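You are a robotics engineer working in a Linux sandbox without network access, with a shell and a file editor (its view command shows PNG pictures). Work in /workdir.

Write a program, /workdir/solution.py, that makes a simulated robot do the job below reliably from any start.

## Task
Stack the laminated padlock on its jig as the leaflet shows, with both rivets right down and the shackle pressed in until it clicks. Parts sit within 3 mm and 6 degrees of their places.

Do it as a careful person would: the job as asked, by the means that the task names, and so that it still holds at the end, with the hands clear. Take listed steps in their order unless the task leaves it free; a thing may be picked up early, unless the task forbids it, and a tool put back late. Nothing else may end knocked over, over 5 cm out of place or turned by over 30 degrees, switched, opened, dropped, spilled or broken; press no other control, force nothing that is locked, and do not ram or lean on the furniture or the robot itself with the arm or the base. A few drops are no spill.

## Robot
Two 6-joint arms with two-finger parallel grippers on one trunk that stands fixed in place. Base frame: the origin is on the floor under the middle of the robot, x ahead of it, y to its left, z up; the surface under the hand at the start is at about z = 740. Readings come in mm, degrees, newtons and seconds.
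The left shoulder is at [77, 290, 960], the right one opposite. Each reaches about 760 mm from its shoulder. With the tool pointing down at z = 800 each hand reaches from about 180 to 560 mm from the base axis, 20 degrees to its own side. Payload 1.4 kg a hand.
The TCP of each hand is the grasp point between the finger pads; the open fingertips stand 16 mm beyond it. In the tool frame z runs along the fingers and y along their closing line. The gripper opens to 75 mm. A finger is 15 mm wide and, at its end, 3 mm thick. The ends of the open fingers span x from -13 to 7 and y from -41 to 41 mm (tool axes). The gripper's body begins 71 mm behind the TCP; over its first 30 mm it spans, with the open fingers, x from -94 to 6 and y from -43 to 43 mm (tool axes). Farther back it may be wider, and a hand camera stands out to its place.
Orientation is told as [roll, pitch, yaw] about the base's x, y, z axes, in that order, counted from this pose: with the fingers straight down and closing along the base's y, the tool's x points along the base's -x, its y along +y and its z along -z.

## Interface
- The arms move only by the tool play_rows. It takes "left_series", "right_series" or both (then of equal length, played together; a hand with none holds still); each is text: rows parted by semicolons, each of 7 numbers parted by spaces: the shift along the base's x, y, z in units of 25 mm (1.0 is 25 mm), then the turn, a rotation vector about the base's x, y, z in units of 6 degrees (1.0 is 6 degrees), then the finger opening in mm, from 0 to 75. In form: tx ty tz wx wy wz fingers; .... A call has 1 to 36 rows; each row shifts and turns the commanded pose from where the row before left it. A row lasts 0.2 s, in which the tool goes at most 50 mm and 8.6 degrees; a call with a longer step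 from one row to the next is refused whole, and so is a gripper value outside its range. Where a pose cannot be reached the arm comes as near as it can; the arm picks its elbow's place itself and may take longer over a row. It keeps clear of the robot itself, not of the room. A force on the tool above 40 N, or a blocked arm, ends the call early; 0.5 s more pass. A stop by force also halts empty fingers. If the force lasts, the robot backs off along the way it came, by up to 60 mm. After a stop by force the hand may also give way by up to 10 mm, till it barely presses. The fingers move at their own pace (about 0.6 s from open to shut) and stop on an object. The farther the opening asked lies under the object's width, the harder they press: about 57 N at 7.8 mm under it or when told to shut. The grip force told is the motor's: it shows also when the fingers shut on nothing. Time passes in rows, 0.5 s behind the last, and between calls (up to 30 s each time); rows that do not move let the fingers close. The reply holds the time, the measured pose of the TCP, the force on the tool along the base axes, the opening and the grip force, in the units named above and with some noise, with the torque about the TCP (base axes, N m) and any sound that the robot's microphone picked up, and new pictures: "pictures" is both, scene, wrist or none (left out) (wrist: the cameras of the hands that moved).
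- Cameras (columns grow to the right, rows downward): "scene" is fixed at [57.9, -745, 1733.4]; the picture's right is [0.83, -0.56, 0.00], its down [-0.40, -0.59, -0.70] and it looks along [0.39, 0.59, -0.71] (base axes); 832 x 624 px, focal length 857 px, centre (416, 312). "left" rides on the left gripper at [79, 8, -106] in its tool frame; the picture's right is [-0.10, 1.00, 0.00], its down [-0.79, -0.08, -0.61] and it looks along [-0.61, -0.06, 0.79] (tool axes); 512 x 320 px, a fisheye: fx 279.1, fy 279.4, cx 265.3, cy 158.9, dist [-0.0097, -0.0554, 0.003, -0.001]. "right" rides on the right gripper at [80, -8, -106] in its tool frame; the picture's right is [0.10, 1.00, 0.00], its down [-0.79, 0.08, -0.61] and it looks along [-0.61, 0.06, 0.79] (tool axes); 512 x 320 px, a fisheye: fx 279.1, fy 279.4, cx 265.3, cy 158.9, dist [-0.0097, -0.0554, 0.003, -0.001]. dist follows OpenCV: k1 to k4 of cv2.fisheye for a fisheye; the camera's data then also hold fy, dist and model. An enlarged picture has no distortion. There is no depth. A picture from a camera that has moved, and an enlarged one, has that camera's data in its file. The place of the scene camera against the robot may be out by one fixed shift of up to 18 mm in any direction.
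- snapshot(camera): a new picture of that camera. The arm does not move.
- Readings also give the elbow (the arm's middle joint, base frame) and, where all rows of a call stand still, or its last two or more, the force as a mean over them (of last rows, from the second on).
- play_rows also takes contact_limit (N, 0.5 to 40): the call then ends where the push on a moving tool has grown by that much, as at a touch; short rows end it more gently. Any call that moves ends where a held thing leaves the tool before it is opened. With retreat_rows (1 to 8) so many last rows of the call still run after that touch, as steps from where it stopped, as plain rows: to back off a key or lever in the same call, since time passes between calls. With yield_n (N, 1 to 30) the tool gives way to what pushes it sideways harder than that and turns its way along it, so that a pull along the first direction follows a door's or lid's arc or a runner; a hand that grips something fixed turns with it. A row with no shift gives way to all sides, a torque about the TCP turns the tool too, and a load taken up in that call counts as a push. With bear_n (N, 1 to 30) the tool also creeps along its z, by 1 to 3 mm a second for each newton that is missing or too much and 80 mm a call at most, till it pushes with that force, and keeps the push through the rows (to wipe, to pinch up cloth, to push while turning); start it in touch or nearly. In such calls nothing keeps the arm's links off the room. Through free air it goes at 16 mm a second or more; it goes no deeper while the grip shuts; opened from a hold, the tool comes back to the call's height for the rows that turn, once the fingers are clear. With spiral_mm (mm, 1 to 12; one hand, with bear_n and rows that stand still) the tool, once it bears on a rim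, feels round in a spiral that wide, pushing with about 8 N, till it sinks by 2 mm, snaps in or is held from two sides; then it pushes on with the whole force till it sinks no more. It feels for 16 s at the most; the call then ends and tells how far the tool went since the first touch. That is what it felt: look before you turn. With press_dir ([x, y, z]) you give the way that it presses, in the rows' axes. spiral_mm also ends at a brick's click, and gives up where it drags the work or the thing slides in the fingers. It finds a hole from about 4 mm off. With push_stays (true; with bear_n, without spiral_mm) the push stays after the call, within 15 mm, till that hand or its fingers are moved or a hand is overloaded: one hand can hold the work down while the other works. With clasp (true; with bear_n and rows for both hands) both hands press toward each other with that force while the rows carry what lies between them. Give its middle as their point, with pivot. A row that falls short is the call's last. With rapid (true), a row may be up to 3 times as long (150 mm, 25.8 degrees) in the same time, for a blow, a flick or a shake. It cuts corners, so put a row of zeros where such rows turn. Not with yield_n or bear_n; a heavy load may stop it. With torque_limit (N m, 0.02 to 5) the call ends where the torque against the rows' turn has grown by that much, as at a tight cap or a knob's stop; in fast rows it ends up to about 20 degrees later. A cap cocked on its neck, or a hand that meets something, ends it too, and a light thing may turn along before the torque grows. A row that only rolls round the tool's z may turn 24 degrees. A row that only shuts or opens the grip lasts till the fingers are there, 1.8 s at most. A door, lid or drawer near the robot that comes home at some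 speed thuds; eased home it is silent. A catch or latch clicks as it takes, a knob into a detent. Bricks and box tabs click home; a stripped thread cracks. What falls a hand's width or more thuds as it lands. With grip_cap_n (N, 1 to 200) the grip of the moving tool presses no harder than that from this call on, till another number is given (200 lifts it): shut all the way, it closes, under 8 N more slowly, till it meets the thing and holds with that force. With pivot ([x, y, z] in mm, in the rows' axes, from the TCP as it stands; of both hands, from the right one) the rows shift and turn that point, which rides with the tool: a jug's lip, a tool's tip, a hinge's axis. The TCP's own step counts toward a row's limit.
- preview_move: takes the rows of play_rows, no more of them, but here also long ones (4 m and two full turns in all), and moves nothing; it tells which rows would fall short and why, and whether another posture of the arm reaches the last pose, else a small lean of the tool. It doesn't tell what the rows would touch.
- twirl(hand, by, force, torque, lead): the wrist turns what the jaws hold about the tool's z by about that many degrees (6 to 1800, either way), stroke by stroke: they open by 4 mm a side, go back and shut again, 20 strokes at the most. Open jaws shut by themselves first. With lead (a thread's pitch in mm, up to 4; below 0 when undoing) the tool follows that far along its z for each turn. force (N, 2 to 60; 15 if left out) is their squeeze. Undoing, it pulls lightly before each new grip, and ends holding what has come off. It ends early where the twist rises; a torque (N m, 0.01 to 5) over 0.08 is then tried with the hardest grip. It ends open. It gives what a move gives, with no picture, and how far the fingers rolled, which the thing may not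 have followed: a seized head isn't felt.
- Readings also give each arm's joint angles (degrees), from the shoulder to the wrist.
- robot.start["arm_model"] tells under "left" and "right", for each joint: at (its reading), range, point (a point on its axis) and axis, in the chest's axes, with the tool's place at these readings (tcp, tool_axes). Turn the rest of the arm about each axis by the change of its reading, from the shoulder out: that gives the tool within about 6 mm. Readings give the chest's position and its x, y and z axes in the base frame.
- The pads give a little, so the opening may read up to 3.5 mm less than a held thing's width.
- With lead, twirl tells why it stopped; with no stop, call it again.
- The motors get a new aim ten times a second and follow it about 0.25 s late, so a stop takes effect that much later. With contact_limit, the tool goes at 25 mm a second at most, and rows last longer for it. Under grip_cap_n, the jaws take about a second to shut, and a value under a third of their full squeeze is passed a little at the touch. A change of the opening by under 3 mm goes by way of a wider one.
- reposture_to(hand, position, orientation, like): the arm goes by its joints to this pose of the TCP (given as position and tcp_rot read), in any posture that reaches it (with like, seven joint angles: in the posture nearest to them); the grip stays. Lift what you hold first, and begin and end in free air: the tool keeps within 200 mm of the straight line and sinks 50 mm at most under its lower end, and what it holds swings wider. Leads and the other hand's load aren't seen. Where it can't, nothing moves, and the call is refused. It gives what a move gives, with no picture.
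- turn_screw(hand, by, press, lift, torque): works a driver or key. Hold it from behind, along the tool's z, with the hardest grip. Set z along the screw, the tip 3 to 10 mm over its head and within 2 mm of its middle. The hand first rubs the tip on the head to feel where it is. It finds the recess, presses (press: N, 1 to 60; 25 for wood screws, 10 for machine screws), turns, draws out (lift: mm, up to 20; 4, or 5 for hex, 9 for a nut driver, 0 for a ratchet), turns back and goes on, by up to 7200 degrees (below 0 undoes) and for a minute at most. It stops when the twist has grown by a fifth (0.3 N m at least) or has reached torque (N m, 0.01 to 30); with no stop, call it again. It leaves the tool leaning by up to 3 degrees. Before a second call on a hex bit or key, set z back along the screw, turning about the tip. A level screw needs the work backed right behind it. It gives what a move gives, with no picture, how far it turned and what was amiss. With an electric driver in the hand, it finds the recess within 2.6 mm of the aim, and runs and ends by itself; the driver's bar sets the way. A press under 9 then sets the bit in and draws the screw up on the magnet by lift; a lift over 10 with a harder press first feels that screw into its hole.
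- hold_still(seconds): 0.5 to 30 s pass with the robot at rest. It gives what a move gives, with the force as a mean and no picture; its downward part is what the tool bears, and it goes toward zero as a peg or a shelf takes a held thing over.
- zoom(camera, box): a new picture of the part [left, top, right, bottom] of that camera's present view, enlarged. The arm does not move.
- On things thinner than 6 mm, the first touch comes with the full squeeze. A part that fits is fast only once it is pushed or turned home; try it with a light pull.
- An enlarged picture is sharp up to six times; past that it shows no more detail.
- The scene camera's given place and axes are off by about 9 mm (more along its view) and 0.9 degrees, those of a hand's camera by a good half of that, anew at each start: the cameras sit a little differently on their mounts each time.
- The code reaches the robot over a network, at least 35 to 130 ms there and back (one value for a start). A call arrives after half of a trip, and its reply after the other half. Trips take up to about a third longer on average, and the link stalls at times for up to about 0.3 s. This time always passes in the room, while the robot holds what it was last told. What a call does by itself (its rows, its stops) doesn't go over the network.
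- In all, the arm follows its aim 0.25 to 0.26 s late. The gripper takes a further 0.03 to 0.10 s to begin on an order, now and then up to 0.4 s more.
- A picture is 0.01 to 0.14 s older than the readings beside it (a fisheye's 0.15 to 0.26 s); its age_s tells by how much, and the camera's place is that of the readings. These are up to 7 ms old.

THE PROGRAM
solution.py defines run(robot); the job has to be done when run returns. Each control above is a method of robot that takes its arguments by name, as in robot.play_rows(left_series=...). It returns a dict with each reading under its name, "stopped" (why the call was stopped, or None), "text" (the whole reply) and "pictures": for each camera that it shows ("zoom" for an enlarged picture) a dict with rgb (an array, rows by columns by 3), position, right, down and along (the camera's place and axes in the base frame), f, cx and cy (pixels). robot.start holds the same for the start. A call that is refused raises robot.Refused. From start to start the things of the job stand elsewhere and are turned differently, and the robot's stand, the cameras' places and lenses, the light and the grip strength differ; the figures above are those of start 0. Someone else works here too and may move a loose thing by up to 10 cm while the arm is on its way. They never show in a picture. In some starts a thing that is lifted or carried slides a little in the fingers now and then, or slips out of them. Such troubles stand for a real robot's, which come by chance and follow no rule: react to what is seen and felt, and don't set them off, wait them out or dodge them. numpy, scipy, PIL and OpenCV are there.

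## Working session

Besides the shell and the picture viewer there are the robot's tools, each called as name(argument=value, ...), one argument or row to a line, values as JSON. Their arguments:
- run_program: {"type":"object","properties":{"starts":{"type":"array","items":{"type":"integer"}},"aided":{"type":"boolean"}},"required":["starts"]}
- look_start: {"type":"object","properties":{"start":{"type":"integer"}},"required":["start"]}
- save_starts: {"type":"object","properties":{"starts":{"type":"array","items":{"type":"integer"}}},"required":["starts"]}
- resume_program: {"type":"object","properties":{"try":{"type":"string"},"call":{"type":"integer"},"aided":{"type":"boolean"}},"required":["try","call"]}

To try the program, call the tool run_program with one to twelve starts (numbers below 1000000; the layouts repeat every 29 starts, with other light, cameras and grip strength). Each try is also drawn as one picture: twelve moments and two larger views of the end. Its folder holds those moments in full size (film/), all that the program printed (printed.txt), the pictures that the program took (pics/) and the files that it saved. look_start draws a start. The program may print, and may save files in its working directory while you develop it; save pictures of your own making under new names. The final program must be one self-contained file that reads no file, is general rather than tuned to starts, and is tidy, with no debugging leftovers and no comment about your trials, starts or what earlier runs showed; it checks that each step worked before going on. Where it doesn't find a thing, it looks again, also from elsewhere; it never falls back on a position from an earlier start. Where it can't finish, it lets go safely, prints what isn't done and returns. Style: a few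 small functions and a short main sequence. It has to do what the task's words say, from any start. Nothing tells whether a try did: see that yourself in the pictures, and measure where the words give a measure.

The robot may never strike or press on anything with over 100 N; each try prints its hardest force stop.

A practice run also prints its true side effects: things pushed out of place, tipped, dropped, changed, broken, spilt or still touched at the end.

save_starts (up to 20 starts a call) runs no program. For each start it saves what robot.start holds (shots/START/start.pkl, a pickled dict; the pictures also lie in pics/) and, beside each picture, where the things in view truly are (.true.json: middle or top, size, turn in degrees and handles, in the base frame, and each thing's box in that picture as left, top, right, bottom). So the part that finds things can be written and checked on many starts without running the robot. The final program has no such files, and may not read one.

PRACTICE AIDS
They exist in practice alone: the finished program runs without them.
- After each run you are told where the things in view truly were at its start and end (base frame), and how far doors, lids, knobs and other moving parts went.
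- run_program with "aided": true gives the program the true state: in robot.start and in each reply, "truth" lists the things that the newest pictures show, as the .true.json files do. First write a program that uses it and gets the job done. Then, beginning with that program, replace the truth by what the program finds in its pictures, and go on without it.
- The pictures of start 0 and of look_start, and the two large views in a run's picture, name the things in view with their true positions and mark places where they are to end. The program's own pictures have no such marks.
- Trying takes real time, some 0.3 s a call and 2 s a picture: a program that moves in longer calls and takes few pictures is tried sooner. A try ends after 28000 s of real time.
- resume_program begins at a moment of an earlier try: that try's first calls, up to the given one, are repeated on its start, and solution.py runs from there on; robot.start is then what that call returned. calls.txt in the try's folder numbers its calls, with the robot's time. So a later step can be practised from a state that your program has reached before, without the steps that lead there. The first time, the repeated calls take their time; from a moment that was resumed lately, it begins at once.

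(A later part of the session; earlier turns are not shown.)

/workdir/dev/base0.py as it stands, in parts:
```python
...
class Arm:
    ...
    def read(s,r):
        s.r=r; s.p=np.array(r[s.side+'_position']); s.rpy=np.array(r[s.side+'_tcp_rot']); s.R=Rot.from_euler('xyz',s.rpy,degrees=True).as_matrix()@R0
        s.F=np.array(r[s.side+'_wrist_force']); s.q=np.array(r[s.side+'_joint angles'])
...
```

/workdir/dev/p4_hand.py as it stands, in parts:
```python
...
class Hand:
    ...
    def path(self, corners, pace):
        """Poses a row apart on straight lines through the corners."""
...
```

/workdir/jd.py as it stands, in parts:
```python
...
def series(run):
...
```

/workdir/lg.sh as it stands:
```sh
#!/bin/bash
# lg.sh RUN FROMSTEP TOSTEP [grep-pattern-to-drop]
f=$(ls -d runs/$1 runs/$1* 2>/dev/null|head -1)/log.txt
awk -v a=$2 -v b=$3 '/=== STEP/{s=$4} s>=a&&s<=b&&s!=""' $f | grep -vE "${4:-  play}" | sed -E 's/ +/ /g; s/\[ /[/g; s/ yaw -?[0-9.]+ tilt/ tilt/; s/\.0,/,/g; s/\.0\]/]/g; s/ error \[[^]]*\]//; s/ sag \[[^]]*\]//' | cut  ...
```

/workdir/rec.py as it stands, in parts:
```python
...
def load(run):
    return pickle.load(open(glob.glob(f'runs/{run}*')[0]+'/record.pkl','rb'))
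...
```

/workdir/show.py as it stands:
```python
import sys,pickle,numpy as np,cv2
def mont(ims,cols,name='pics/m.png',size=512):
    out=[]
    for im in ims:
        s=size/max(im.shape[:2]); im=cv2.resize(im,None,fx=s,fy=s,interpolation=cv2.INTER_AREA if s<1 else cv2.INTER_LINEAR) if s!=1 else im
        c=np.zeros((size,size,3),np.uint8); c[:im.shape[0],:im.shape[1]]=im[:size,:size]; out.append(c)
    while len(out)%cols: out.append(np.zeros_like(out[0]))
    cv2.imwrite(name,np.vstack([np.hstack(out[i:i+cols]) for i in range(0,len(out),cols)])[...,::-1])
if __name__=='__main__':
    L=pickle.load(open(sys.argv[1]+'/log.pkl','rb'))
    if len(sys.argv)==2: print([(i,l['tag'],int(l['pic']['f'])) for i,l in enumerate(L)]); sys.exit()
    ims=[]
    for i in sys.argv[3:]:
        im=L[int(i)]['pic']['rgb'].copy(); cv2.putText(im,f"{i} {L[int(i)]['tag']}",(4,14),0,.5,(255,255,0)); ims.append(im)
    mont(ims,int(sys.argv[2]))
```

View /workdir/pics/m.png

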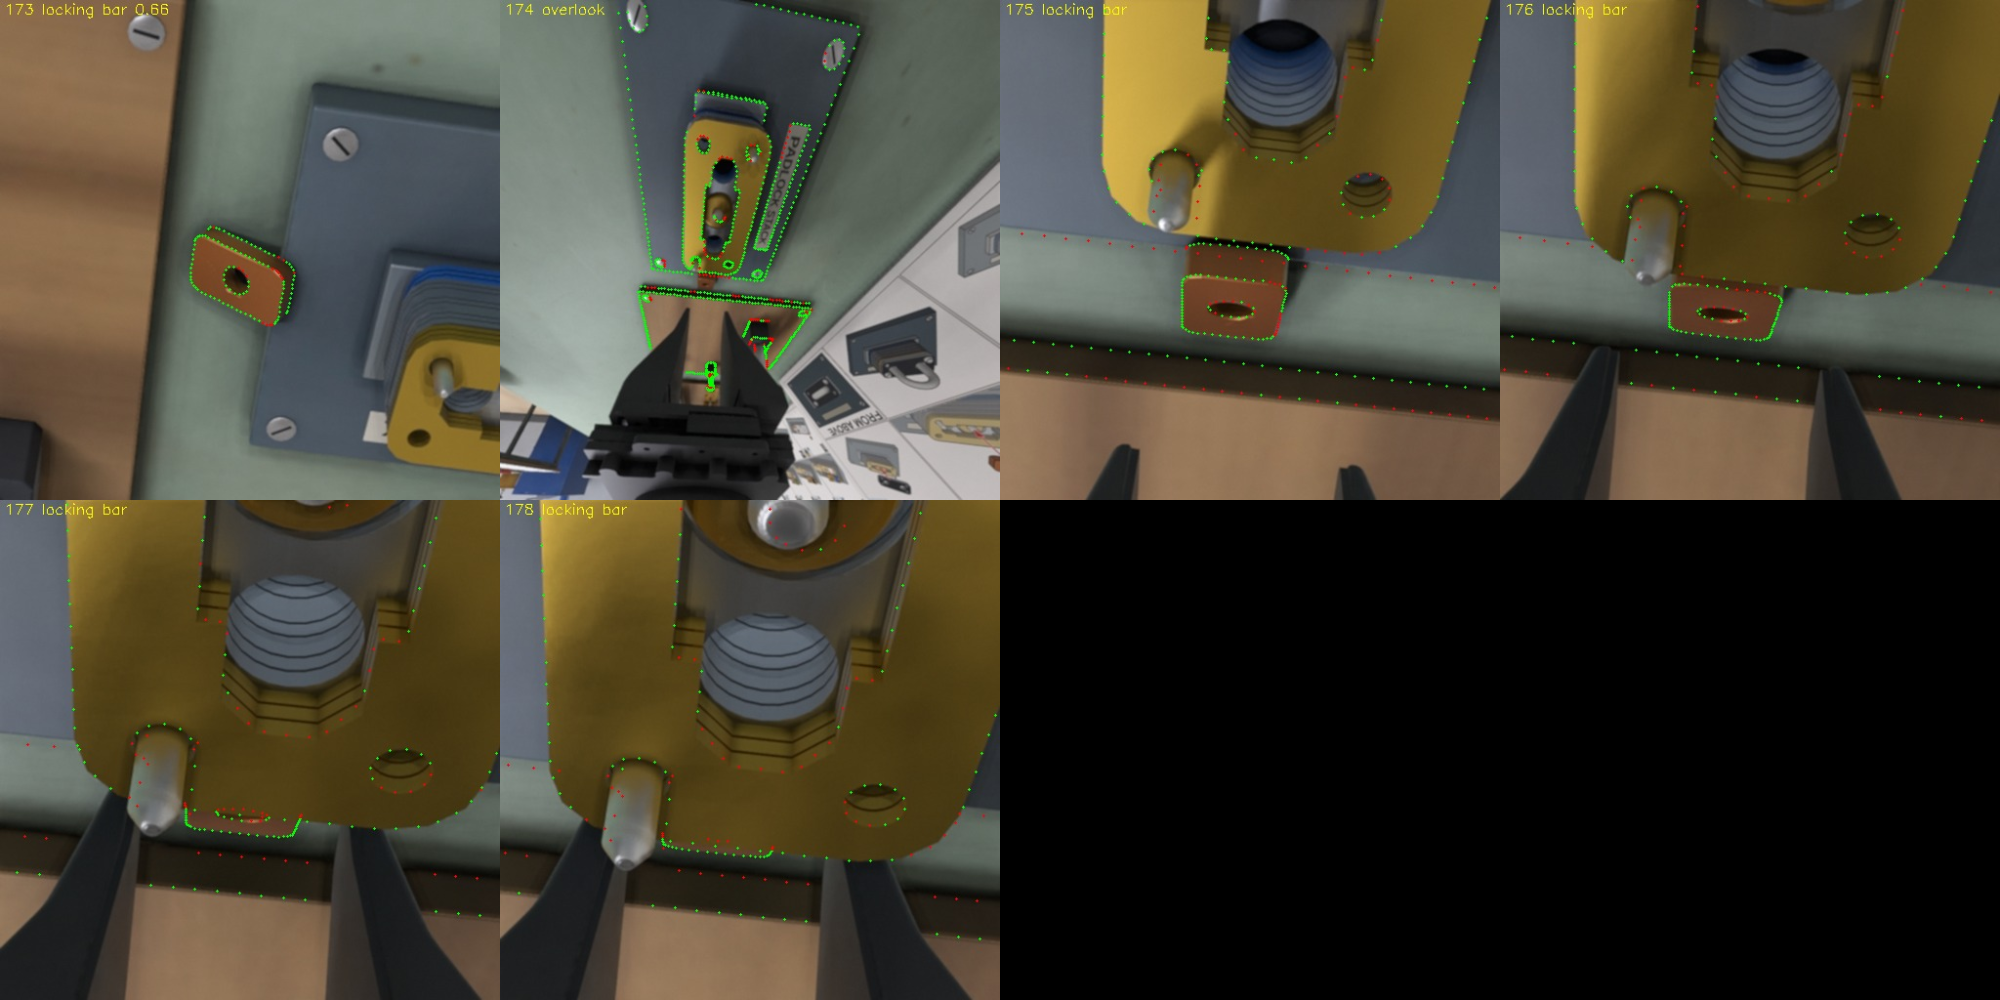

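```bash
cd /workdir && awk -F'[][]' '$2>=590 && $2<=604' runs/023_start1/log.txt | sed -E 's/ +/ /g' | cut -c1-150 | grep -v -E 'PIC|settle' | head -24; python - <<'E'
import pickle,numpy as np
R,_=pickle.load(open('runs/023_start1/record.pkl','rb'))
for i in range(590,604):
    n,k,r=R[i]
    if n=='play_rows': print(i+1,np.round(r['right_position']),np.round(r['right_tcp_rot']),np.round(r['right_joint angles']),r['text'][:150].replace('\n',' | ') if i in(599,600,601) else '')
print({k:v for k,v in _['arm_model']['right'].items() if k=='range'})
E
```

```text
[590] play r 2 read-aim [ 1.13 -0.94 4.17 -0.19 -0.21 -0.05] F [-0.70 -1.10 0.10] open 24.6 
[591] play r 2 read-aim [ 2.08 -0.09 5.22 -0.19 -0.56 -0.14] F [0.00 0.00 0.60] open 24.6 
[592] play r 3 read-aim [ 1.98 -0.39 5.22 -0.09 -0.46 -0.27] F [-0.60 -0.30 1.40] open 12.8 
[592] gripped 12.8 [-0.33 0.19 -1.35 0.98 -0.36 -0.08]
[593] play r 3 read-aim [ 1.98 -0.39 5.12 -0.09 -0.46 -0.27] F [-0.10 -0.30 0.40] open 12.8 
[593] lay down locking bar cost 3.0 [42.00 -0.00 90.00] part tilt 4
[594] play r 36 read-aim [ 94.26 17.55 3.75 2.79 -25.17 115.98] F [-5.60 -2.50 -0.30] open 12.8 
[594] TROUBLE the right arm was stopped (None)
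[595] play r 3 read-aim [ 0.10 0.30 0.30 -0.00 -0.10 0.13] F [-2.90 -1.20 -0.30] open 12.8 
[595] lay down locking bar cost 3.0 [42.00 -0.00 90.00] part tilt 4
[596] play r 36 read-aim [106.86 20.84 16.67 3.24 -28.72 132.71] F [1.70 0.60 0.40] open 12.8 
[596] TROUBLE the right arm was stopped (None)
[597] play r 3 read-aim [ 0.00 -0.20 -0.20 0.00 0.00 0.00] F [-1.30 -0.60 -1.20] open 12.8 
[597] lay down locking bar cost 3.0 [42.00 -0.00 90.00] part tilt 4
[598] play r 36 read-aim [106.76 20.83 15.40 3.61 -29.17 132.34] F [-0.80 -0.90 0.10] open 12.8 
[598] TROUBLE the right arm was stopped (None)
[599] play r 3 read-aim [0.10 0.00 0.10 0.00 0.00 0.00] F [ 0.40 -0.10 0.60] open 12.8 
[599] lay down locking bar cost 3.0 [42.00 -0.00 90.00] part tilt 4
[600] play r 36 read-aim [106.22 19.15 15.70 3.64 -28.96 132.20] F [-4.30 -1.70 -0.40] open 12.8 
[600] TROUBLE the right arm was stopped (None)
[601] play r 3 read-aim [0.10 0.00 0.10 0.00 0.00 0.00] F [-2.50 -1.10 -0.80] open 12.8 
[601] lay down locking bar cost 3.0 [42.00 -0.00 90.00] part tilt 4
[602] play r 36 read-aim [106.51 19.45 15.54 3.68 -29.07 132.23] F [-1.40 -1.20 -0.40] open 12.8 
[602] TROUBLE the right arm was stopped (None)
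591 [ 503. -108.  766.] [ -1. -17. -88.] [ 24.  63.   0.  56.  68. 105. 114.] 
592 [ 503. -109.  766.] [ -2. -17. -88.] [ 24.  63.   0.  56.  68. 105. 113.] 
593 [ 503. -109.  766.] [ -2. -17. -88.] [ 24.  63.   0.  56.  68. 105. 113.] 
594 [ 501. -110.  822.] [ -3. -17. -92.] [ 24.  61.   0.  48.  82. 104. 118.] 
595 [ 501. -110.  823.] [ -2. -17. -92.] [ 24.  61.   0.  47.  82. 104. 118.] 
596 [ 501. -110.  823.] [ -2. -17. -92.] [ 24.  61.   0.  47.  82. 104. 118.] 
597 [ 501. -110.  823.] [ -2. -17. -92.] [ 24.  61.   0.  47.  82. 104. 118.] 
598 [ 501. -110.  822.] [ -3. -16. -92.] [ 23.  61.   0.  48.  81. 104. 118.] 
599 [ 501. -110.  822.] [ -3. -16. -92.] [ 23.  61.   0.  48.  81. 104. 118.] 
600 [ 501. -112.  822.] [ -3. -17. -93.] [ 23.  61.   0.  48.  82. 104. 118.] t: 830.3 | left_position: [343.1, 324.6, 925.3] | left_tcp_rot: [-4.5, -15.0, 0.7] | left_wrist_force: [0.8, 0.5, -0.3] | left_moment: [-0.01, 0.01, 0.03] | lef
601 [ 501. -112.  822.] [ -3. -17. -93.] [ 23.  61.   0.  48.  82. 104. 118.] t: 831.5 | left_position: [343.1, 324.6, 925.3] | left_tcp_rot: [-4.5, -15.0, 0.7] | left_wrist_force: [-0.1, -0.5, 0.2] | left_mean force: [0.34, -0.08, -0.0
602 [ 501. -112.  822.] [ -3. -17. -93.] [ 23.  61.   0.  48.  82. 104. 118.] t: 833.3 | left_position: [343.1, 324.6, 925.3] | left_tcp_rot: [-4.5, -15.0, 0.7] | left_wrist_force: [-0.1, -0.3, -1.2] | left_moment: [0.0, 0.01, 0.02] | lef
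603 [ 501. -112.  822.] [ -3. -17. -93.] [ 23.  61.   0.  48.  82. 104. 118.] 
604 [ 502. -112.  822.] [ -3. -16. -93.] [ 23.  61.   0.  47.  82. 103. 118.] 
{'range': [[-148.0, 173.0], [-88.0, 118.0], [0.0, 0.0], [2.0, 175.0], [-88.0, 88.0], [2.0, 178.0], [-118.0, 118.0]]}
```

```bash
cd /workdir && ./lg.sh 023_start3 4 4 '  play| settle| locate|overlook|feed|sightings|scrutinise| refit| at \[' | head -24;  ./lg.sh 023_start6 1 1 '  play| settle| locate|overlook|feed|sightings|scrutinise| refit| at \[' | head -12; ./lg.sh 023_start8 7 7 '  play| settle| locate|overlook|feed| refit| at \[' | head -9; ./lg.sh 023_start10 4 4 '  play| settle| locate|overlook|feed| refit| at \[' | head -9
```

```text
[335] === STEP 4 cpu 115 t 426.7 334.6
[335] plan core plate left direct cost 1.6 own lean 35 tool [35.00 -0.00 1.78] open 75.0 foot -1.0
[360] gripped 63.1 [-2.91 -1.58 1.79 -3.02 11.05 1.33]
[362] TROUBLE the left arm was stopped (None)
[363] TROUBLE the left arm cannot reach [504.00 -50.00 834.00]
[364] lay down core plate cost 1.1 [24.00 0.00 -0.00] part tilt 3
[377] PIC 115 core plate 0.62 [348.18 151.87 744.52] tilt 2 TRUE [356, 158, 742] tilt 0 z [740, 745]
[378] PIC 116 core plate 0.21 [364.67 166.39 744.00] tilt 0 TRUE [356, 158, 742] tilt 0 z [740, 745]
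[379] PIC 117 core plate 0.25 [335.57 169.17 765.97] tilt 44 TRUE [356, 158, 742] tilt 0 z [740, 745]
[379] plan core plate left direct cost 6.1 own lean 36 tool [35.00 1.19 -1.13] open 75.0 foot 0.5
[406] gripped 0.2 [-7.98 -0.88 -7.33 1.11 -0.45 -0.86]
[406] TROUBLE the core plate was not gripped
[413] PIC 124 core plate 0.62 [348.36 150.74 744.15] tilt 2 TRUE [356, 158, 742] tilt 0 z [740, 745]
[414] PIC 125 core plate 0.19 [364.75 165.30 744.00] tilt 0 TRUE [356, 158, 742] tilt 0 z [740, 745]
[414] plan core plate left direct cost 12.3 own lean 31 tool [30.00 -1.78 -3.10] open 75.0 foot 0.5
[441] gripped 0.0 [-5.46 0.36 -7.13 1.16 -2.14 -0.70]
[441] TROUBLE the core plate was not gripped
[448] PIC 132 core plate 0.62 [348.16 150.59 744.13] tilt 2 TRUE [356, 158, 742] tilt 0 z [740, 745]
[449] PIC 133 core plate 0.64 [348.43 150.67 744.11] tilt 2 TRUE [356, 158, 742] tilt 0 z [740, 745]
[450] PIC 134 core plate 0.64 [348.31 150.65 744.15] tilt 2 TRUE [356, 158, 742] tilt 0 z [740, 745]
[450] plan core plate left direct cost 12.4 own lean 31 tool [30.00 -1.72 -3.14] open 75.0 foot 0.5
[477] gripped 0.3 [-5.11 0.44 -7.22 1.07 -2.25 -0.82]
[477] TROUBLE the core plate was not gripped
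[484] PIC 141 core plate 0.55 [348.41 151.00 744.33] tilt 2 TRUE [356, 158, 742] tilt 0 z [740, 745]
[91] === STEP 1 cpu 52 t 133.5 58.2
[91] plan core plate left direct cost 1.4 own lean 30 tool [30.00 -1.04 4.19] open 75.0 foot -1.0
[107] gripped 62.9 [-0.73 0.10 -0.36 0.64 -0.56 -0.26]
[112] SABOTAGE core plate
[112] TROUBLE dropped on purpose
[119] PIC 47 core plate 0.32 [509.28 11.77 744.00] tilt 0 TRUE [487, 31, 766] tilt 89 z [748, 783]
[122] PIC 49 core plate 0.25 [508.20 9.05 743.99] tilt 0 TRUE [487, 31, 766] tilt 89 z [748, 783]
[125] PIC 51 core plate 0.26 [504.99 14.23 750.40] tilt 0 TRUE [487, 31, 766] tilt 89 z [748, 783]
[128] PIC 53 core plate 0.29 [511.59 12.60 743.99] tilt 0 TRUE [487, 31, 766] tilt 89 z [748, 783]
[131] PIC 55 core plate 0.24 [508.59 12.85 744.00] tilt 0 TRUE [487, 31, 766] tilt 89 z [748, 783]
[134] PIC 57 core plate 0.37 [673.36 132.87 762.66] tilt 48 TRUE [590, 70, 760] tilt 0 z [758, 763]
[135] PIC 58 core plate 0.42 [682.40 136.11 744.01] tilt 0 TRUE [590, 70, 760] tilt 0 z [758, 763]
[620] === STEP 7 cpu 210 t 631.1 814.0
[620] plan shackle plate left direct cost 1.7 own lean 35 tool [35.00 -0.83 -0.79] open 75.0 foot -1.0
[632] gripped 63.2 [0.72 -0.55 0.74 -0.04 1.43 0.05]
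[637] SABOTAGE shackle plate
[637] TROUBLE dropped on purpose
[643] sightings [([577, 174, 759], 0.12), ([442, 160, 750], 0.08), ([578, 80, 760], 0.08), ([515, 74, 760], 0.11), ([577, 164, 759], 0.1), ([452, 74, 760], 0.17)]
[644] scrutinise shackle plate 0.14 [452.35 68.33 760.40] borne 0.25 [451.80 68.13 759.66] 29 free 0.25 [451.44 68.05 760.30] 29
[644] PIC 205 shackle plate 0.21 [451.80 68.13 759.66] tilt 29 TRUE [518, 4, 765] tilt 47 z [740, 790]
[646] sightings [([588, 175, 759], 0.13), ([578, 76, 760], 0.1), ([515, 75, 760], 0.12), ([452, 74, 760], 0.18), ([442, 161, 750], 0.09), ([526, 75, 760], 0.18)]
[329] === STEP 4 cpu 151 t 473.9 321.4
[329] plan core plate left direct cost 1.5 own lean 35 tool [35.00 -0.00 0.93] open 75.0 foot -1.0
[341] gripped 63.1 [0.55 -0.41 0.56 0.67 -1.02 -0.02]
[346] SABOTAGE core plate
[346] TROUBLE dropped on purpose
[352] sightings [([566, 50, 750], 0.21), ([637, -68, 744], 0.01), ([654, -2, 744], 0.02), ([654, -51, 744], 0.01), ([455, 2, 744], 0.06), ([647, 137, 744], 0.04)]
[353] scrutinise core plate 0.17 [567.31 47.38 750.40] borne 0.45 [555.41 52.48 756.84] 40 free 0.39 [563.36 51.64 746.46] 39
[353] PIC 122 core plate 0.41 [555.41 52.48 756.84] tilt 40 TRUE [548, 40, 761] tilt 140 z [748, 774]
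[355] sightings [([570, 46, 750], 0.19), ([645, 182, 744], 0.02), ([654, -55, 744], 0.01), ([637, -71, 744], 0.01), ([455, 4, 744], 0.06), ([576, 20, 744], 0.13)]
```

```bash
cd /workdir && cat > v2.py <<'E'
# v2.py COLS SIZE run:idx ...
import sys,cv2,glob,numpy as np
from show import mont
ims=[]
for a in sys.argv[3:]:
    r,ii=a.split(':'); r=r.replace('s','_start')
    for i in ii.split(','):
        for k in range(int(i.split('-')[0]),int(i.split('-')[-1])+1):
            im=cv2.imread(f'runs/{r}/v{k:03d}.jpg')
            if im is not None: ims.append(im[...,::-1])
mont(ims,int(sys.argv[1]),size=int(sys.argv[2]))
E
python v2.py 4 480 023s3:111,113,117,121 023s6:46,47 023s8:204,205 023s10:121,122,124,126; awk -F'[][]' '$2>=336 && $2<=363' runs/023_start3/log.txt | sed -E 's/ +/ /g' | cut -c1-130 | grep -v -E 'PIC|refit' | sed -n '1,12p;26,40p'
```

```text
[336] play l 10 read-aim [ 5.51 -2.42 10.75 -0.35 -0.55 0.17] F [-0.70 0.90 0.50] open 72.7 
[337] locate 0.74 doubt 6.2 [-0.33 -0.61 -1.37 0.03 0.49 0.30] twist 0.030
[338] locate 0.78 doubt 1.2 [-0.45 -0.23 0.08 0.23 -0.02 0.11] twist 0.030
[339] play l 3 read-aim [ 3.73 -2.41 5.25 -0.14 -0.28 0.25] F [-6.20 2.80 0.90] open 72.7 
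[340] play l 3 read-aim [ 2.82 -2.09 -0.01 -0.07 0.26 0.16] F [-3.20 1.00 -0.60] open 72.7 
[341] play l 3 read-aim [ 3.80 -2.14 4.63 -0.12 -0.35 -0.01] F [-3.50 1.30 0.00] open 72.7 
[341] settle 3 [ 1.13 -0.82 -0.78 0.74 3.44 0.20] sag [-0.01 -0.42 0.23 -0.20 -0.02 -0.05]
[342] locate 0.78 doubt 2.2 [ 0.02 -0.60 -0.06 -0.14 0.32 -0.40] twist 0.029
[343] play l 2 read-aim [ 1.74 -1.16 3.91 0.15 -0.09 -0.19] F [-3.10 0.60 0.30] open 72.7 
[344] play l 2 read-aim [ 4.27 -1.62 4.12 -0.06 -0.15 -0.17] F [-2.70 0.50 0.00] open 72.7 
[345] play l 2 read-aim [ 6.27 -2.50 8.43 -0.23 -0.92 -0.24] F [ 0.80 -1.10 0.70] open 72.7 
[346] play l 2 read-aim [ 3.83 -1.33 3.94 0.21 0.00 -0.19] F [-2.90 1.30 0.50] open 72.7 
[358] play l 2 read-aim [ 3.23 -3.29 4.63 -0.22 -0.23 -0.38] F [-8.10 3.30 0.90] open 72.7 
[359] play l 2 read-aim [ 3.99 -3.38 5.94 -0.23 -0.36 -0.37] F [ 0.50 -0.90 0.10] open 72.7 
[359] settle 4 [ 3.76 -1.68 1.28 2.87 10.93 0.53] sag [-0.00 -0.42 0.23 -0.20 0.15 0.10]
[360] play l 3 read-aim [ 3.69 -3.18 4.84 -0.14 -0.15 -0.33] F [ 1.20 -0.80 0.20] open 63.1 
[360] gripped 63.1 [-2.91 -1.58 1.79 -3.02 11.05 1.33]
[361] play l 4 read-aim [ -3.69 1.73 -37.86 0.39 1.08 -0.25] F [-3.20 2.20 -0.50] open 63.1 
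[362] play l 5 read-aim [ -4.70 4.67 -47.29 0.57 2.01 -0.44] F [ 7.10 -4.00 -1.20] open 63.1 
[362] TROUBLE the left arm was stopped (None)
[363] play l 3 read-aim [-0.20 0.00 -0.30 0.00 0.00 0.00] F [ 3.80 -2.60 -1.40] open 63.1 
[363] TROUBLE the left arm cannot reach [504.00 -50.00 834.00]
```

View /workdir/pics/m.png

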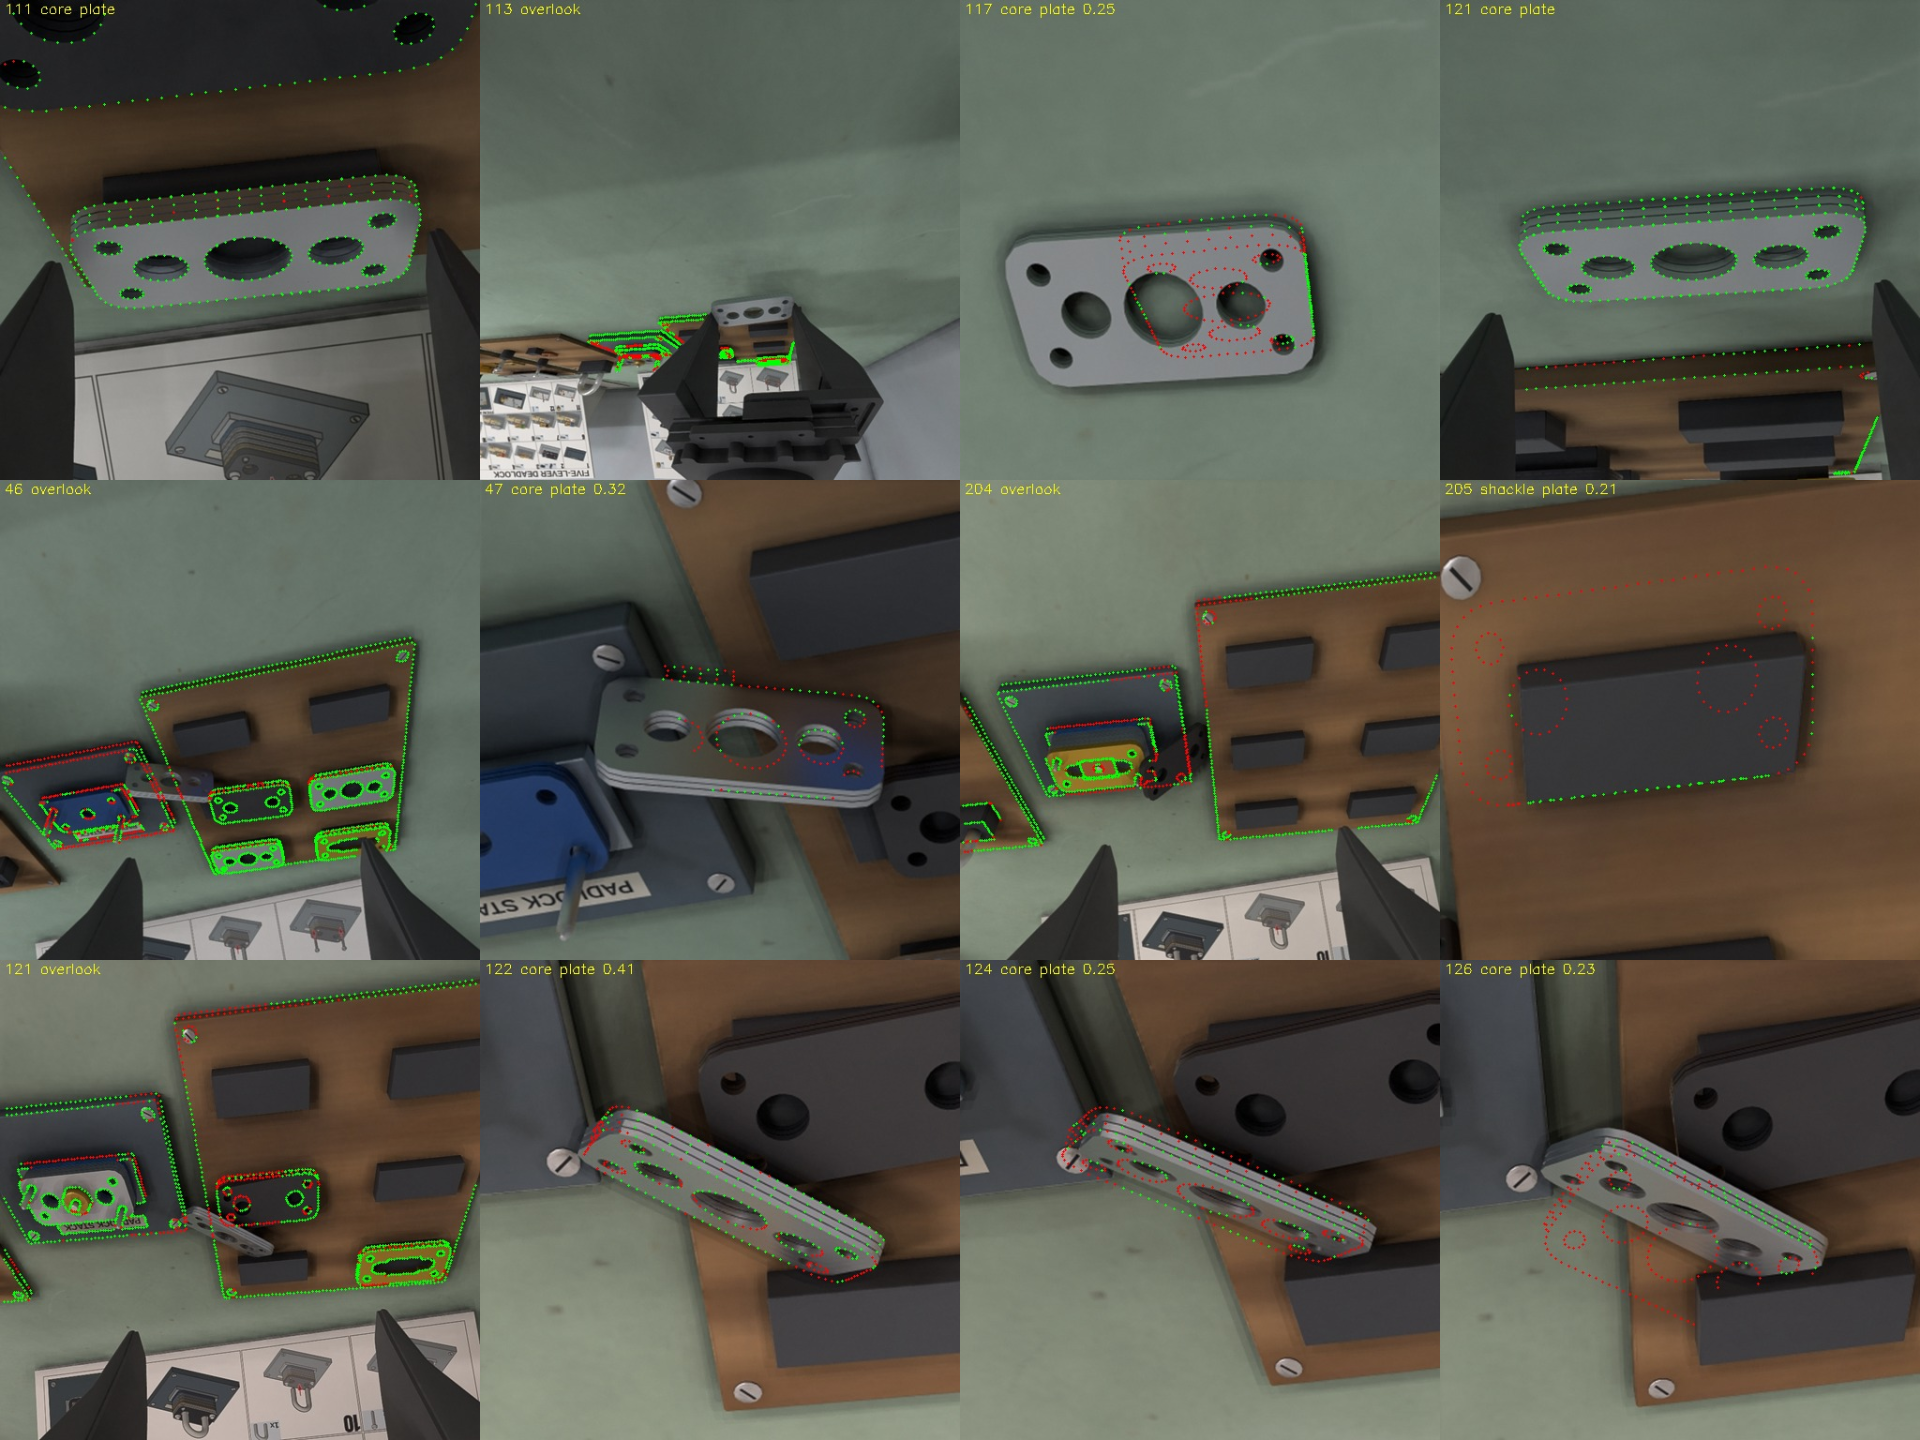

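```bash
cd /workdir && python - <<'E'
import pickle,numpy as np
R,_=pickle.load(open('runs/023_start3/record.pkl','rb'))
for i in [335,338,339,340,342,343,344,345,346,348,350,352,355,358,359,360,361,362,363,364, 380,385,390,395,400,404]:
    n,k,r=R[i]
    if n=='play_rows': print(i+1,np.round(r['left_position']),np.round(r['left_tcp_rot'],1),np.round(r['left_joint angles'],1),r['left_wrist_force'])
print(R[360][2]['text'][-500:])
E
grep -E '^\[(3[4-5][0-9])\]  settle' runs/023_start3/log.txt;  awk -F'[][]' '$2>=380 && $2<=406' runs/023_start3/log.txt | sed -E 's/ +/ /g' | cut -c1-130 | grep -v -E 'PIC|play'
```

```text
336 [590.  68. 807.] [ -1.5 -34.4   2.8] [ 26.1  57.8   0.   61.6  28.9 104.4  24.2] [-0.7, 0.9, 0.5]
339 [588.  69. 783.] [ -1.3 -32.7   2.2] [ 25.8  60.7   0.   61.1  28.1 103.5  24. ] [-6.2, 2.8, 0.9]
340 [591.  67. 794.] [ -1.1 -32.9   2.1] [ 25.9  60.6   0.   58.6  30.5 103.8  23.9] [-3.2, 1.0, -0.6]
341 [587.  69. 785.] [ -0.8 -31.3   1.9] [ 25.7  61.9   0.   58.   31.4 103.2  23.9] [-3.5, 1.3, 0.0]
343 [586.  71. 773.] [ -0.4 -30.8   1.9] [ 25.6  63.2   0.   58.   30.8 103.2  24. ] [-3.1, 0.6, 0.3]
344 [592.  68. 783.] [ -0.8 -31.4   2. ] [ 25.6  63.2   0.   55.7  32.2 103.2  24. ] [-2.7, 0.5, 0.0]
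345 [590.  69. 777.] [ -0.5 -30.8   1.9] [ 25.6  64.2   0.   55.1  32.6 103.2  24. ] [0.8, -1.1, 0.7]
346 [588.  70. 779.] [  0.1 -29.7   1.7] [ 25.6  64.7   0.   53.3  35.2 103.2  24.1] [-2.9, 1.3, 0.5]
347 [589.  69. 775.] [ -0.2 -29.2   1.7] [ 25.4  65.9   0.   51.7  35.9 102.7  24.1] [-6.3, 2.4, 0.4]
349 [590.  69. 780.] [  0.  -28.7   1.8] [ 25.4  66.4   0.   49.5  38.1 102.7  24.3] [-4.2, 1.2, 0.5]
351 [590.  69. 782.] [  0.4 -27.9   1.5] [ 25.4  67.7   0.   45.9  41.3 102.6  24.3] [-7.5, 4.4, 1.3]
353 [590.  69. 782.] [  0.9 -27.    1.3] [ 25.4  69.3   0.   42.6  44.  102.6  24.2] [-2.3, 0.9, 0.2]
356 [591.  68. 785.] [  1.  -26.1   1.2] [ 25.4  71.4   0.   37.5  48.  102.3  24.3] [-2.8, 1.1, -0.4]
359 [589.  69. 775.] [  1.9 -23.9   1. ] [ 25.3  76.7   0.   28.5  53.9 102.   24.4] [0.5, -0.9, 0.1]
360 [589.  69. 774.] [  2.  -23.7   1. ] [ 25.3  77.2   0.   27.8  54.4 102.1  24.5] [1.2, -0.8, 0.2]
361 [589.  69. 802.] [  2.  -23.7   0.9] [ 25.3  77.9   0.   19.9  61.6 102.1  24.4] [-3.2, 2.2, -0.5]
362 [534.  -3. 790.] [  2.4 -22.8   0.7] [ 34.5  72.7   0.   32.9  56.8 104.9  33.4] [7.1, -4.0, -1.2]
363 [534.  -3. 789.] [  2.4 -22.8   0.7] [ 34.5  72.7   0.   32.9  56.8 104.9  33.4] [3.8, -2.6, -1.4]
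364 [534.  -3. 790.] [  2.4 -22.8   0.7] [ 34.5  72.7   0.   32.9  56.8 104.9  33.4] [4.1, -2.7, -0.7]
365 [364. 154. 791.] [ -1.7 -25.4   1.6] [ 27.5  18.4   0.  131.7   6.6 100.5  26.5] [0.4, -1.5, -0.7]
386 [349. 156. 777.] [ -3.3 -35.7  -0.4] [ 30.4  15.8   0.  146.5 -15.7 103.9  24.7] [-0.1, 0.1, 0.5]
391 [352. 156. 766.] [ -3.7 -36.2  -0.3] [ 30.2  18.8   0.  147.  -19.8 103.7  24.4] [-1.3, 0.7, -0.2]
396 [352. 156. 766.] [ -3.7 -36.2  -0.3] [ 30.1  18.8   0.  146.9 -19.8 103.7  24.4] [-0.9, 0.2, -0.2]
401 [352. 156. 766.] [ -3.7 -36.2  -0.3] [ 30.1  18.8   0.  146.9 -19.8 103.7  24.4] [-1.5, 0.6, -0.4]
405 [352. 156. 766.] [ -3.7 -36.2  -0.2] [ 30.1  18.8   0.  146.9 -19.8 103.7  24.4] [-0.6, -0.5, 0.4]
e from this posture; short by 13.0 mm and 0.0 degrees)
right_position: [340.2, -296.3, 921.6]
right_tcp_rot: [0.5, -15.9, 1.9]
right_wrist_force: [0.7, -1.0, 0.2]
right_moment: [-0.01, -0.01, -0.01]
right_opening: 24.1
right_gripper_force: 0.0
right_joint angles: [0.5, -1.8, 0.0, 119.1, 46.9, 89.1, -1.4]
right_elbow: [73.0, -299.1, 1223.4]
left joints allow a turn about the tool's z of: [0.0, -90.0]
chest position: [0.1, 0.1, 960.0]
chest axes: [[1.0, 0.0, 0.0], [0.0, 1.0, 0.0], [0.0, 0.0, 1.0]]
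[341]  settle 3 [ 1.13 -0.82 -0.78  0.74  3.44  0.20] sag [-0.01 -0.42  0.23 -0.20 -0.02 -0.05]
[347]  settle 4 [ 3.40 -1.19  1.41  1.15  5.64  0.12] sag [ 0.01 -0.42  0.23 -0.20 -0.03  0.09]
[353]  settle 4 [ 4.34 -1.87  8.96  2.04  7.75  0.28] sag [ 0.05 -0.42  0.23 -0.20  0.07  0.10]
[359]  settle 4 [ 3.76 -1.68  1.28  2.87 10.93  0.53] sag [-0.00 -0.42  0.23 -0.20  0.15  0.10]
[381] locate 0.64 doubt 6.2 [ 0.77 -0.44 4.56 0.85 0.06 0.66] twist 0.028
[382] locate 0.61 doubt 1.2 [-0.15 1.09 1.56 0.16 0.71 -0.50] twist 0.028
[382] refit core plate 0.64 [ 0.02 -0.06 -0.01 -0.03 -0.11 0.24] 0.88 [ 1.66 -0.07 -1.35 -1.46 -0.80 -1.54]
[387] settle 4 [-0.43 0.03 8.81 -1.20 0.15 0.23] sag [-0.05 0.42 -0.09 -0.20 -0.15 -0.10]
[388] locate 0.80 doubt 2.4 [-0.80 -0.84 -0.05 0.19 -0.14 0.13] twist 0.027
[388] refit core plate 0.88 [ 0.01 -0.00 -0.00 0.09 -0.05 0.21] 0.88 [ 0.02 -0.01 -0.01 0.14 -0.08 0.30]
[393] settle 4 [ 1.68 -0.89 10.38 -1.35 -0.43 0.05] sag [-0.05 0.42 -0.19 -0.20 -0.15 -0.10]
[394] locate 0.78 doubt 1.6 [-0.09 -0.34 0.20 -0.00 -0.11 0.13] twist 0.027
[394] refit core plate 0.88 [ 0.03 -0.01 -0.01 0.04 -0.10 0.15] 0.88 [ 0.07 -0.01 -0.02 0.06 -0.14 0.19]
[399] settle 4 [ 1.78 -0.99 10.69 -1.38 -0.45 0.03] sag [-0.05 0.42 -0.23 -0.20 -0.15 -0.10]
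[400] locate 0.79 doubt 1.2 [ 0.03 -0.06 -0.17 -0.03 0.01 -0.06] twist 0.027
[400] refit core plate 0.87 [ 0.01 -0.00 -0.00 0.00 -0.04 0.03] 0.87 [ 0.03 -0.00 -0.01 0.00 -0.06 0.04]
[405] settle 4 [ 2.10 -1.04 10.62 -1.42 -0.40 0.04] sag [-0.05 0.42 -0.22 -0.20 -0.15 -0.10]
[406] gripped 0.2 [-7.98 -0.88 -7.33 1.11 -0.45 -0.86]
[406] TROUBLE the core plate was not gripped
```

```bash
cd /workdir && cat jd2.py | head -60; cat replay.py | head -40; cat plot.py | head -20
```

```text
__name__='x'; exec(open('jd.py').read()); np.set_printoptions(precision=2,sign=' ',floatmode='fixed')
for side in ('left','right'):
  for s in '012457':
    S=series(f'018_start{s}')[side]; P=[(p,r) for p,r in zip(S,S[1:]) if r['played'] and r['rows']>=4 and abs(r['F'][2])<2.5]
    dq=np.array([r['q']-p['q'] for p,r in P]); lag=np.array([r['qc']-r['q'] for p,r in P])
    P=[(p,r) for p,r in zip(S,S[1:]) if r['played'] and abs(r['F'][2])<2.5]
    dq=np.array([r['q']-p['q'] for p,r in P]); lag=np.array([r['qc']-r['q'] for p,r in P])
    m=lambda f,sg:np.array([f(lag[(sg*dq[:,j]>.3)&(sg*dq[:,j]<6),j]) if ((sg*dq[:,j]>.3)&(sg*dq[:,j]<6)).sum()>2 else np.nan for j in range(6)])
    print(side[0],s,'sag',(m(np.median,1)+m(np.median,-1))/2,'fric',(m(np.median,1)-m(np.median,-1))/2,'sd',((m(np.std,1)+m(np.std,-1))/2)[:4])
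import sys,os,json,pickle,glob,cv2,numpy as np
def picture(d,n,name='zoom'):
    j=json.load(open(f'{d}/pics/{n:03d}_{name}.json')); j['rgb']=cv2.imread(f'{d}/pics/{n:03d}_{name}.png')[...,::-1].copy(); return j
class Fake:
    class Refused(Exception): pass
    def __init__(s,d,n=0):
        s.d=d; s.R,st=pickle.load(open(d+'/record.pkl','rb')); s.start=dict(st); s.n=n
        s.idx=dict(zip([i for i,r in enumerate(s.R,1) if r[0]=='zoom'],sorted(int(os.path.basename(f).split('_')[0]) for f in glob.glob(d+'/pics/*_zoom.png'))))
        s.start['pictures']={c:picture(d,0,c) for c in ('left','right','scene')}
    def __getattr__(s,name):
        def call(**k):
            nm,_,r=s.R[s.n]; s.n+=1; assert nm==name,(s.n,nm,name); r=dict(r)
            if name=='zoom': r['pictures']={'zoom':picture(s.d,s.idx[s.n])}
            return r
        return call
if __name__=='__main__':
    d=os.path.abspath(sys.argv[1]); G={}; src=open('old/sol018.py').read(); os.makedirs('/tmp/rp'+d[-1],exist_ok=True); os.chdir('/tmp/rp'+d[-1]); exec(src,G)
    W=[]; B=G['Bench']; real=B.watch
    def watch(b,hand,part,goal,guide=None):
        W.append(dict(n=G['STATE']['calls'],state=G['copy'].deepcopy(G['snapshot_state'](b)),side=hand.side,part=b.things.index(part),goal=goal,guide=guide and b.things.index(guide)))
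        return real(b,hand,part,goal,guide)
    B.watch=watch; G['show']=lambda *a:None
    f=Fake(d); G['run'](f); pickle.dump(W,open(d+'/watch.pkl','wb')); print(d,len(W),f.n,len(f.R))
import numpy as np, cv2
COL=[(200,60,0),(0,0,220),(0,150,0),(150,0,150),(0,140,200),(90,90,90)]
def panel(series,title='',w=1500,h=220):
    im=np.full((h,w,3),255,np.uint8)
    xs=[np.asarray(s[0],float) for s in series]; ys=[np.asarray(s[1],float) for s in series]
    x0,x1=min(x.min() for x in xs),max(x.max() for x in xs); y0,y1=min(y.min() for y in ys),max(y.max() for y in ys)
    if y1-y0<1e-9: y1=y0+1
    X=lambda x:(50+(x-x0)/(x1-x0)*(w-60)); Y=lambda y:(h-15-(y-y0)/(y1-y0)*(h-30))
    st=10**np.floor(np.log10((y1-y0)/2)); st=st*2 if (y1-y0)/st>10 else st
    for y in np.arange(np.ceil(y0/st),np.floor(y1/st)+1)*st:
        cv2.line(im,(50,int(Y(y))),(w,int(Y(y))),(225,225,225) if abs(y)>1e-9 else (150,150,150)); cv2.putText(im,f'{y:.3g}',(2,int(Y(y))+4),0,.4,(0,0,0))
    st=10**np.floor(np.log10((x1-x0)/2))
    for x in np.arange(np.ceil(x0/st),np.floor(x1/st)+1)*st: cv2.putText(im,f'{x:.4g}',(int(X(x)),h-2),0,.35,(0,0,0))
    for k,(x,y) in enumerate(zip(xs,ys)):
        P=np.c_[X(x),Y(y)].astype(np.int32)
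        if len(series[k])<3: cv2.polylines(im,[P],False,COL[k%6],1,cv2.LINE_AA)
        for p in P: cv2.circle(im,tuple(int(v) for v in p),2,COL[k%6],-1)
    cv2.putText(im,title,(60,12),0,.45,(0,0,0))
    return im
def save(name,panels): cv2.imwrite(name,np.vstack(panels))
```

```bash
cd /workdir && cat jd.py; cat > jd3.py <<'E'
__name__='x'; exec(open('jd.py').read()); np.set_printoptions(precision=2,sign=' ',floatmode='fixed',suppress=True)
import glob,os
for run in sorted(os.path.basename(d) for d in glob.glob('runs/02[23]*')):
  SS=series(run)
  for side in ('left','right'):
    S=SS[side]
    P=[(p,r) for p,r in zip(S,S[1:]) if r['played'] and abs(r['F'][2])<2.5]
    if len(P)<30: continue
    dq=np.array([r['q']-p['q'] for p,r in P]); lag=np.array([r['qc']-r['q'] for p,r in P])
    m=lambda f,sg:np.array([f(lag[(sg*dq[:,j]>.3)&(sg*dq[:,j]<6),j]) if ((sg*dq[:,j]>.3)&(sg*dq[:,j]<6)).sum()>2 else np.nan for j in range(1,4)])
    print(run[2:].replace('_start',':').ljust(6),side[0],'sag',(m(np.median,1)+m(np.median,-1))/2,'fric',(m(np.median,1)-m(np.median,-1))/2,'sd',((m(np.std,1)+m(np.std,-1))/2))
E
python jd3.py
```

```text
exec(open('lib.py').read())
def series(run):
    d=glob.glob(f'runs/{run}*')[0]; f=Fake(d); out={}
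    for side in ('left','right'):
        h=Hand(f,side); aim=h.read; rows=[]; q0=h.joints[JOINTS].copy()
        for n,(nm,k,r) in enumerate(f.R,1):
            if nm=='zoom': continue
            played=side+'_series' in k
            if played:
                if 'bear_n' in k: break
                for row in k[side+'_series'].split(';'): aim=moved(aim,np.array(row.split()[:6],float)*ROW_UNITS)
            h.note(r)
            if played and r['stopped']: break
            q=h.joints.copy(); T0=h.chain(q)[0]; goal=moved(T0,offset(h.read,aim))
            for _ in range(3):
                T,J=h.chain(q); q[JOINTS]+=np.linalg.solve(J,offset(T,goal))
            rows.append(dict(n=n,played=played,rows=len(k[side+'_series'].split(';')) if played else 0,q=h.joints[JOINTS].copy(),qc=q[JOINTS],read=h.read,aim=aim,t=r['t'],F=np.array(r[side+'_wrist_force']),open=h.opening,J=J))
        out[side]=rows
    return out
if __name__=='__main__':
    S=series(sys.argv[1])[sys.argv[2]]; a,b=int(sys.argv[3]),int(sys.argv[4]); np.set_printoptions(precision=1,sign=' ',floatmode='fixed')
    for p,r in zip(S,S[1:]):
        if a<=r['n']<=b: print(r['n'],r['rows'],'dcmd',(r['qc']-p['qc'])[1:4],'dq',(r['q']-p['q'])[1:4],'lag',(r['qc']-r['q'])[:],'daimz %.1f dz %.1f'%(r['aim'][2,3]-p['aim'][2,3],r['read'][2,3]-p['read'][2,3]))
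2:0    l sag [-0.07  0.33 -0.42] fric [ 0.64 -0.01  0.18] sd [ 0.46  0.54  0.41]
2:0    r sag [ 0.06 -0.21  0.12] fric [ 0.66  0.25  0.19] sd [ 0.58  0.62  0.49]
2:1    l sag [ 0.15 -0.19 -0.29] fric [ 0.81  0.25  0.19] sd [ 0.51  0.52  0.44]
2:1    r sag [-0.23  0.28  0.01] fric [ 0.63  0.17  0.42] sd [ 0.56  0.77  0.46]
2:13   l sag [-0.15 -0.10  0.13] fric [ 0.77  0.18  0.22] sd [ 0.55  0.54  0.41]
2:13   r sag [-0.06  0.42 -0.77] fric [ 0.93  0.08  0.23] sd [ 0.49  0.53  0.43]
2:2    l sag [  nan  0.11 -0.46] fric [  nan  0.10  0.21] sd [  nan  0.32  0.26]
2:2    r sag [-0.13  0.66 -0.85] fric [ 0.85  0.16  0.27] sd [ 0.48  0.56  0.49]
2:23   l sag [  nan  0.11 -0.46] fric [  nan  0.10  0.21] sd [  nan  0.32  0.26]
2:23   r sag [-0.13  0.66 -0.85] fric [ 0.85  0.16  0.27] sd [ 0.48  0.56  0.49]
2:25   l sag [ 0.29 -0.78 -0.11] fric [ 0.74  0.40  0.13] sd [ 0.45  0.51  0.41]
2:25   r sag [-0.06 -0.27 -0.06] fric [ 0.77  0.20  0.17] sd [ 0.56  0.58  0.45]
2:26   l sag [ 0.19 -0.19 -0.19] fric [ 0.68  0.24  0.23] sd [ 0.54  0.41  0.40]
2:26   r sag [ 0.03 -0.78  0.06] fric [ 0.89  0.25  0.07] sd [ 0.51  0.49  0.34]
2:27   l sag [-0.53  0.98 -1.10] fric [ 1.03  0.02  0.24] sd [ 0.54  0.55  0.45]
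2:27   r sag [-0.08 -0.34  0.18] fric [ 0.82  0.21  0.23] sd [ 0.49  0.43  0.38]
2:28   l sag [ 0.77 -1.49  0.70] fric [ 0.55  0.41  0.18] sd [ 0.58  0.59  0.51]
2:28   r sag [ 0.23 -0.44 -0.01] fric [ 0.78  0.25  0.31] sd [ 0.43  0.42  0.30]
2:4    l sag [-0.14 -0.18 -0.10] fric [ 0.79  0.01  0.22] sd [ 0.52  0.50  0.40]
2:4    r sag [ 0.16 -0.48  0.03] fric [ 0.73  0.27  0.22] sd [ 0.45  0.61  0.44]
2:5    l sag [-0.14  0.75 -1.09] fric [ 0.81  0.07  0.17] sd [ 0.42  0.67  0.46]
2:5    r sag [-0.17  0.88 -0.68] fric [ 0.83  0.15  0.16] sd [ 0.51  0.52  0.39]
2:7    l sag [ 0.44 -0.82  0.43] fric [ 0.36  0.24  0.31] sd [ 0.50  0.47  0.35]
2:7    r sag [-0.19  0.20 -0.23] fric [ 0.75  0.05  0.04] sd [ 0.60  0.32  0.29]
3:1    l sag [-0.18 -0.02 -0.16] fric [ 0.77  0.32  0.10] sd [ 0.50  0.42  0.53]
3:1    r sag [ 0.21  0.26 -0.16] fric [ 0.56  0.11  0.20] sd [ 128.37  124.08   85.87]
3:10   l sag [ 0.05  0.08 -0.50] fric [ 0.79  0.16  0.18] sd [ 0.19  0.25  0.23]
3:10   r sag [-0.44  0.46 -0.34] fric [ 0.71  0.03  0.07] sd [ 0.38  0.36  0.29]
3:11   l sag [-0.29  0.68 -0.85] fric [ 0.80 -0.00  0.27] sd [ 0.36  0.76  0.71]
3:11   r sag [-0.80  0.94 -0.70] fric [ 0.89 -0.41 -0.15] sd [ 1.24  3.26  2.89]
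3:3    l sag [-1.30 -0.48  3.46] fric [ 0.90 -1.22 -4.02] sd [ 5.34  1.90  4.34]
3:3    r sag [-0.22  0.15 -0.46] fric [ 1.08  0.16  0.03] sd [ 0.59  0.21  0.35]
3:6    l sag [ 0.56 -0.97  0.61] fric [ 0.29  0.08  0.08] sd [ 0.47  1.06  0.67]
3:8    l sag [-0.18  0.06 -0.19] fric [ 0.88  0.21  0.16] sd [ 0.40  0.53  0.51]
3:8    r sag [-0.01  0.12 -0.22] fric [ 0.84  0.11  0.19] sd [ 0.28  0.36  0.36]
```

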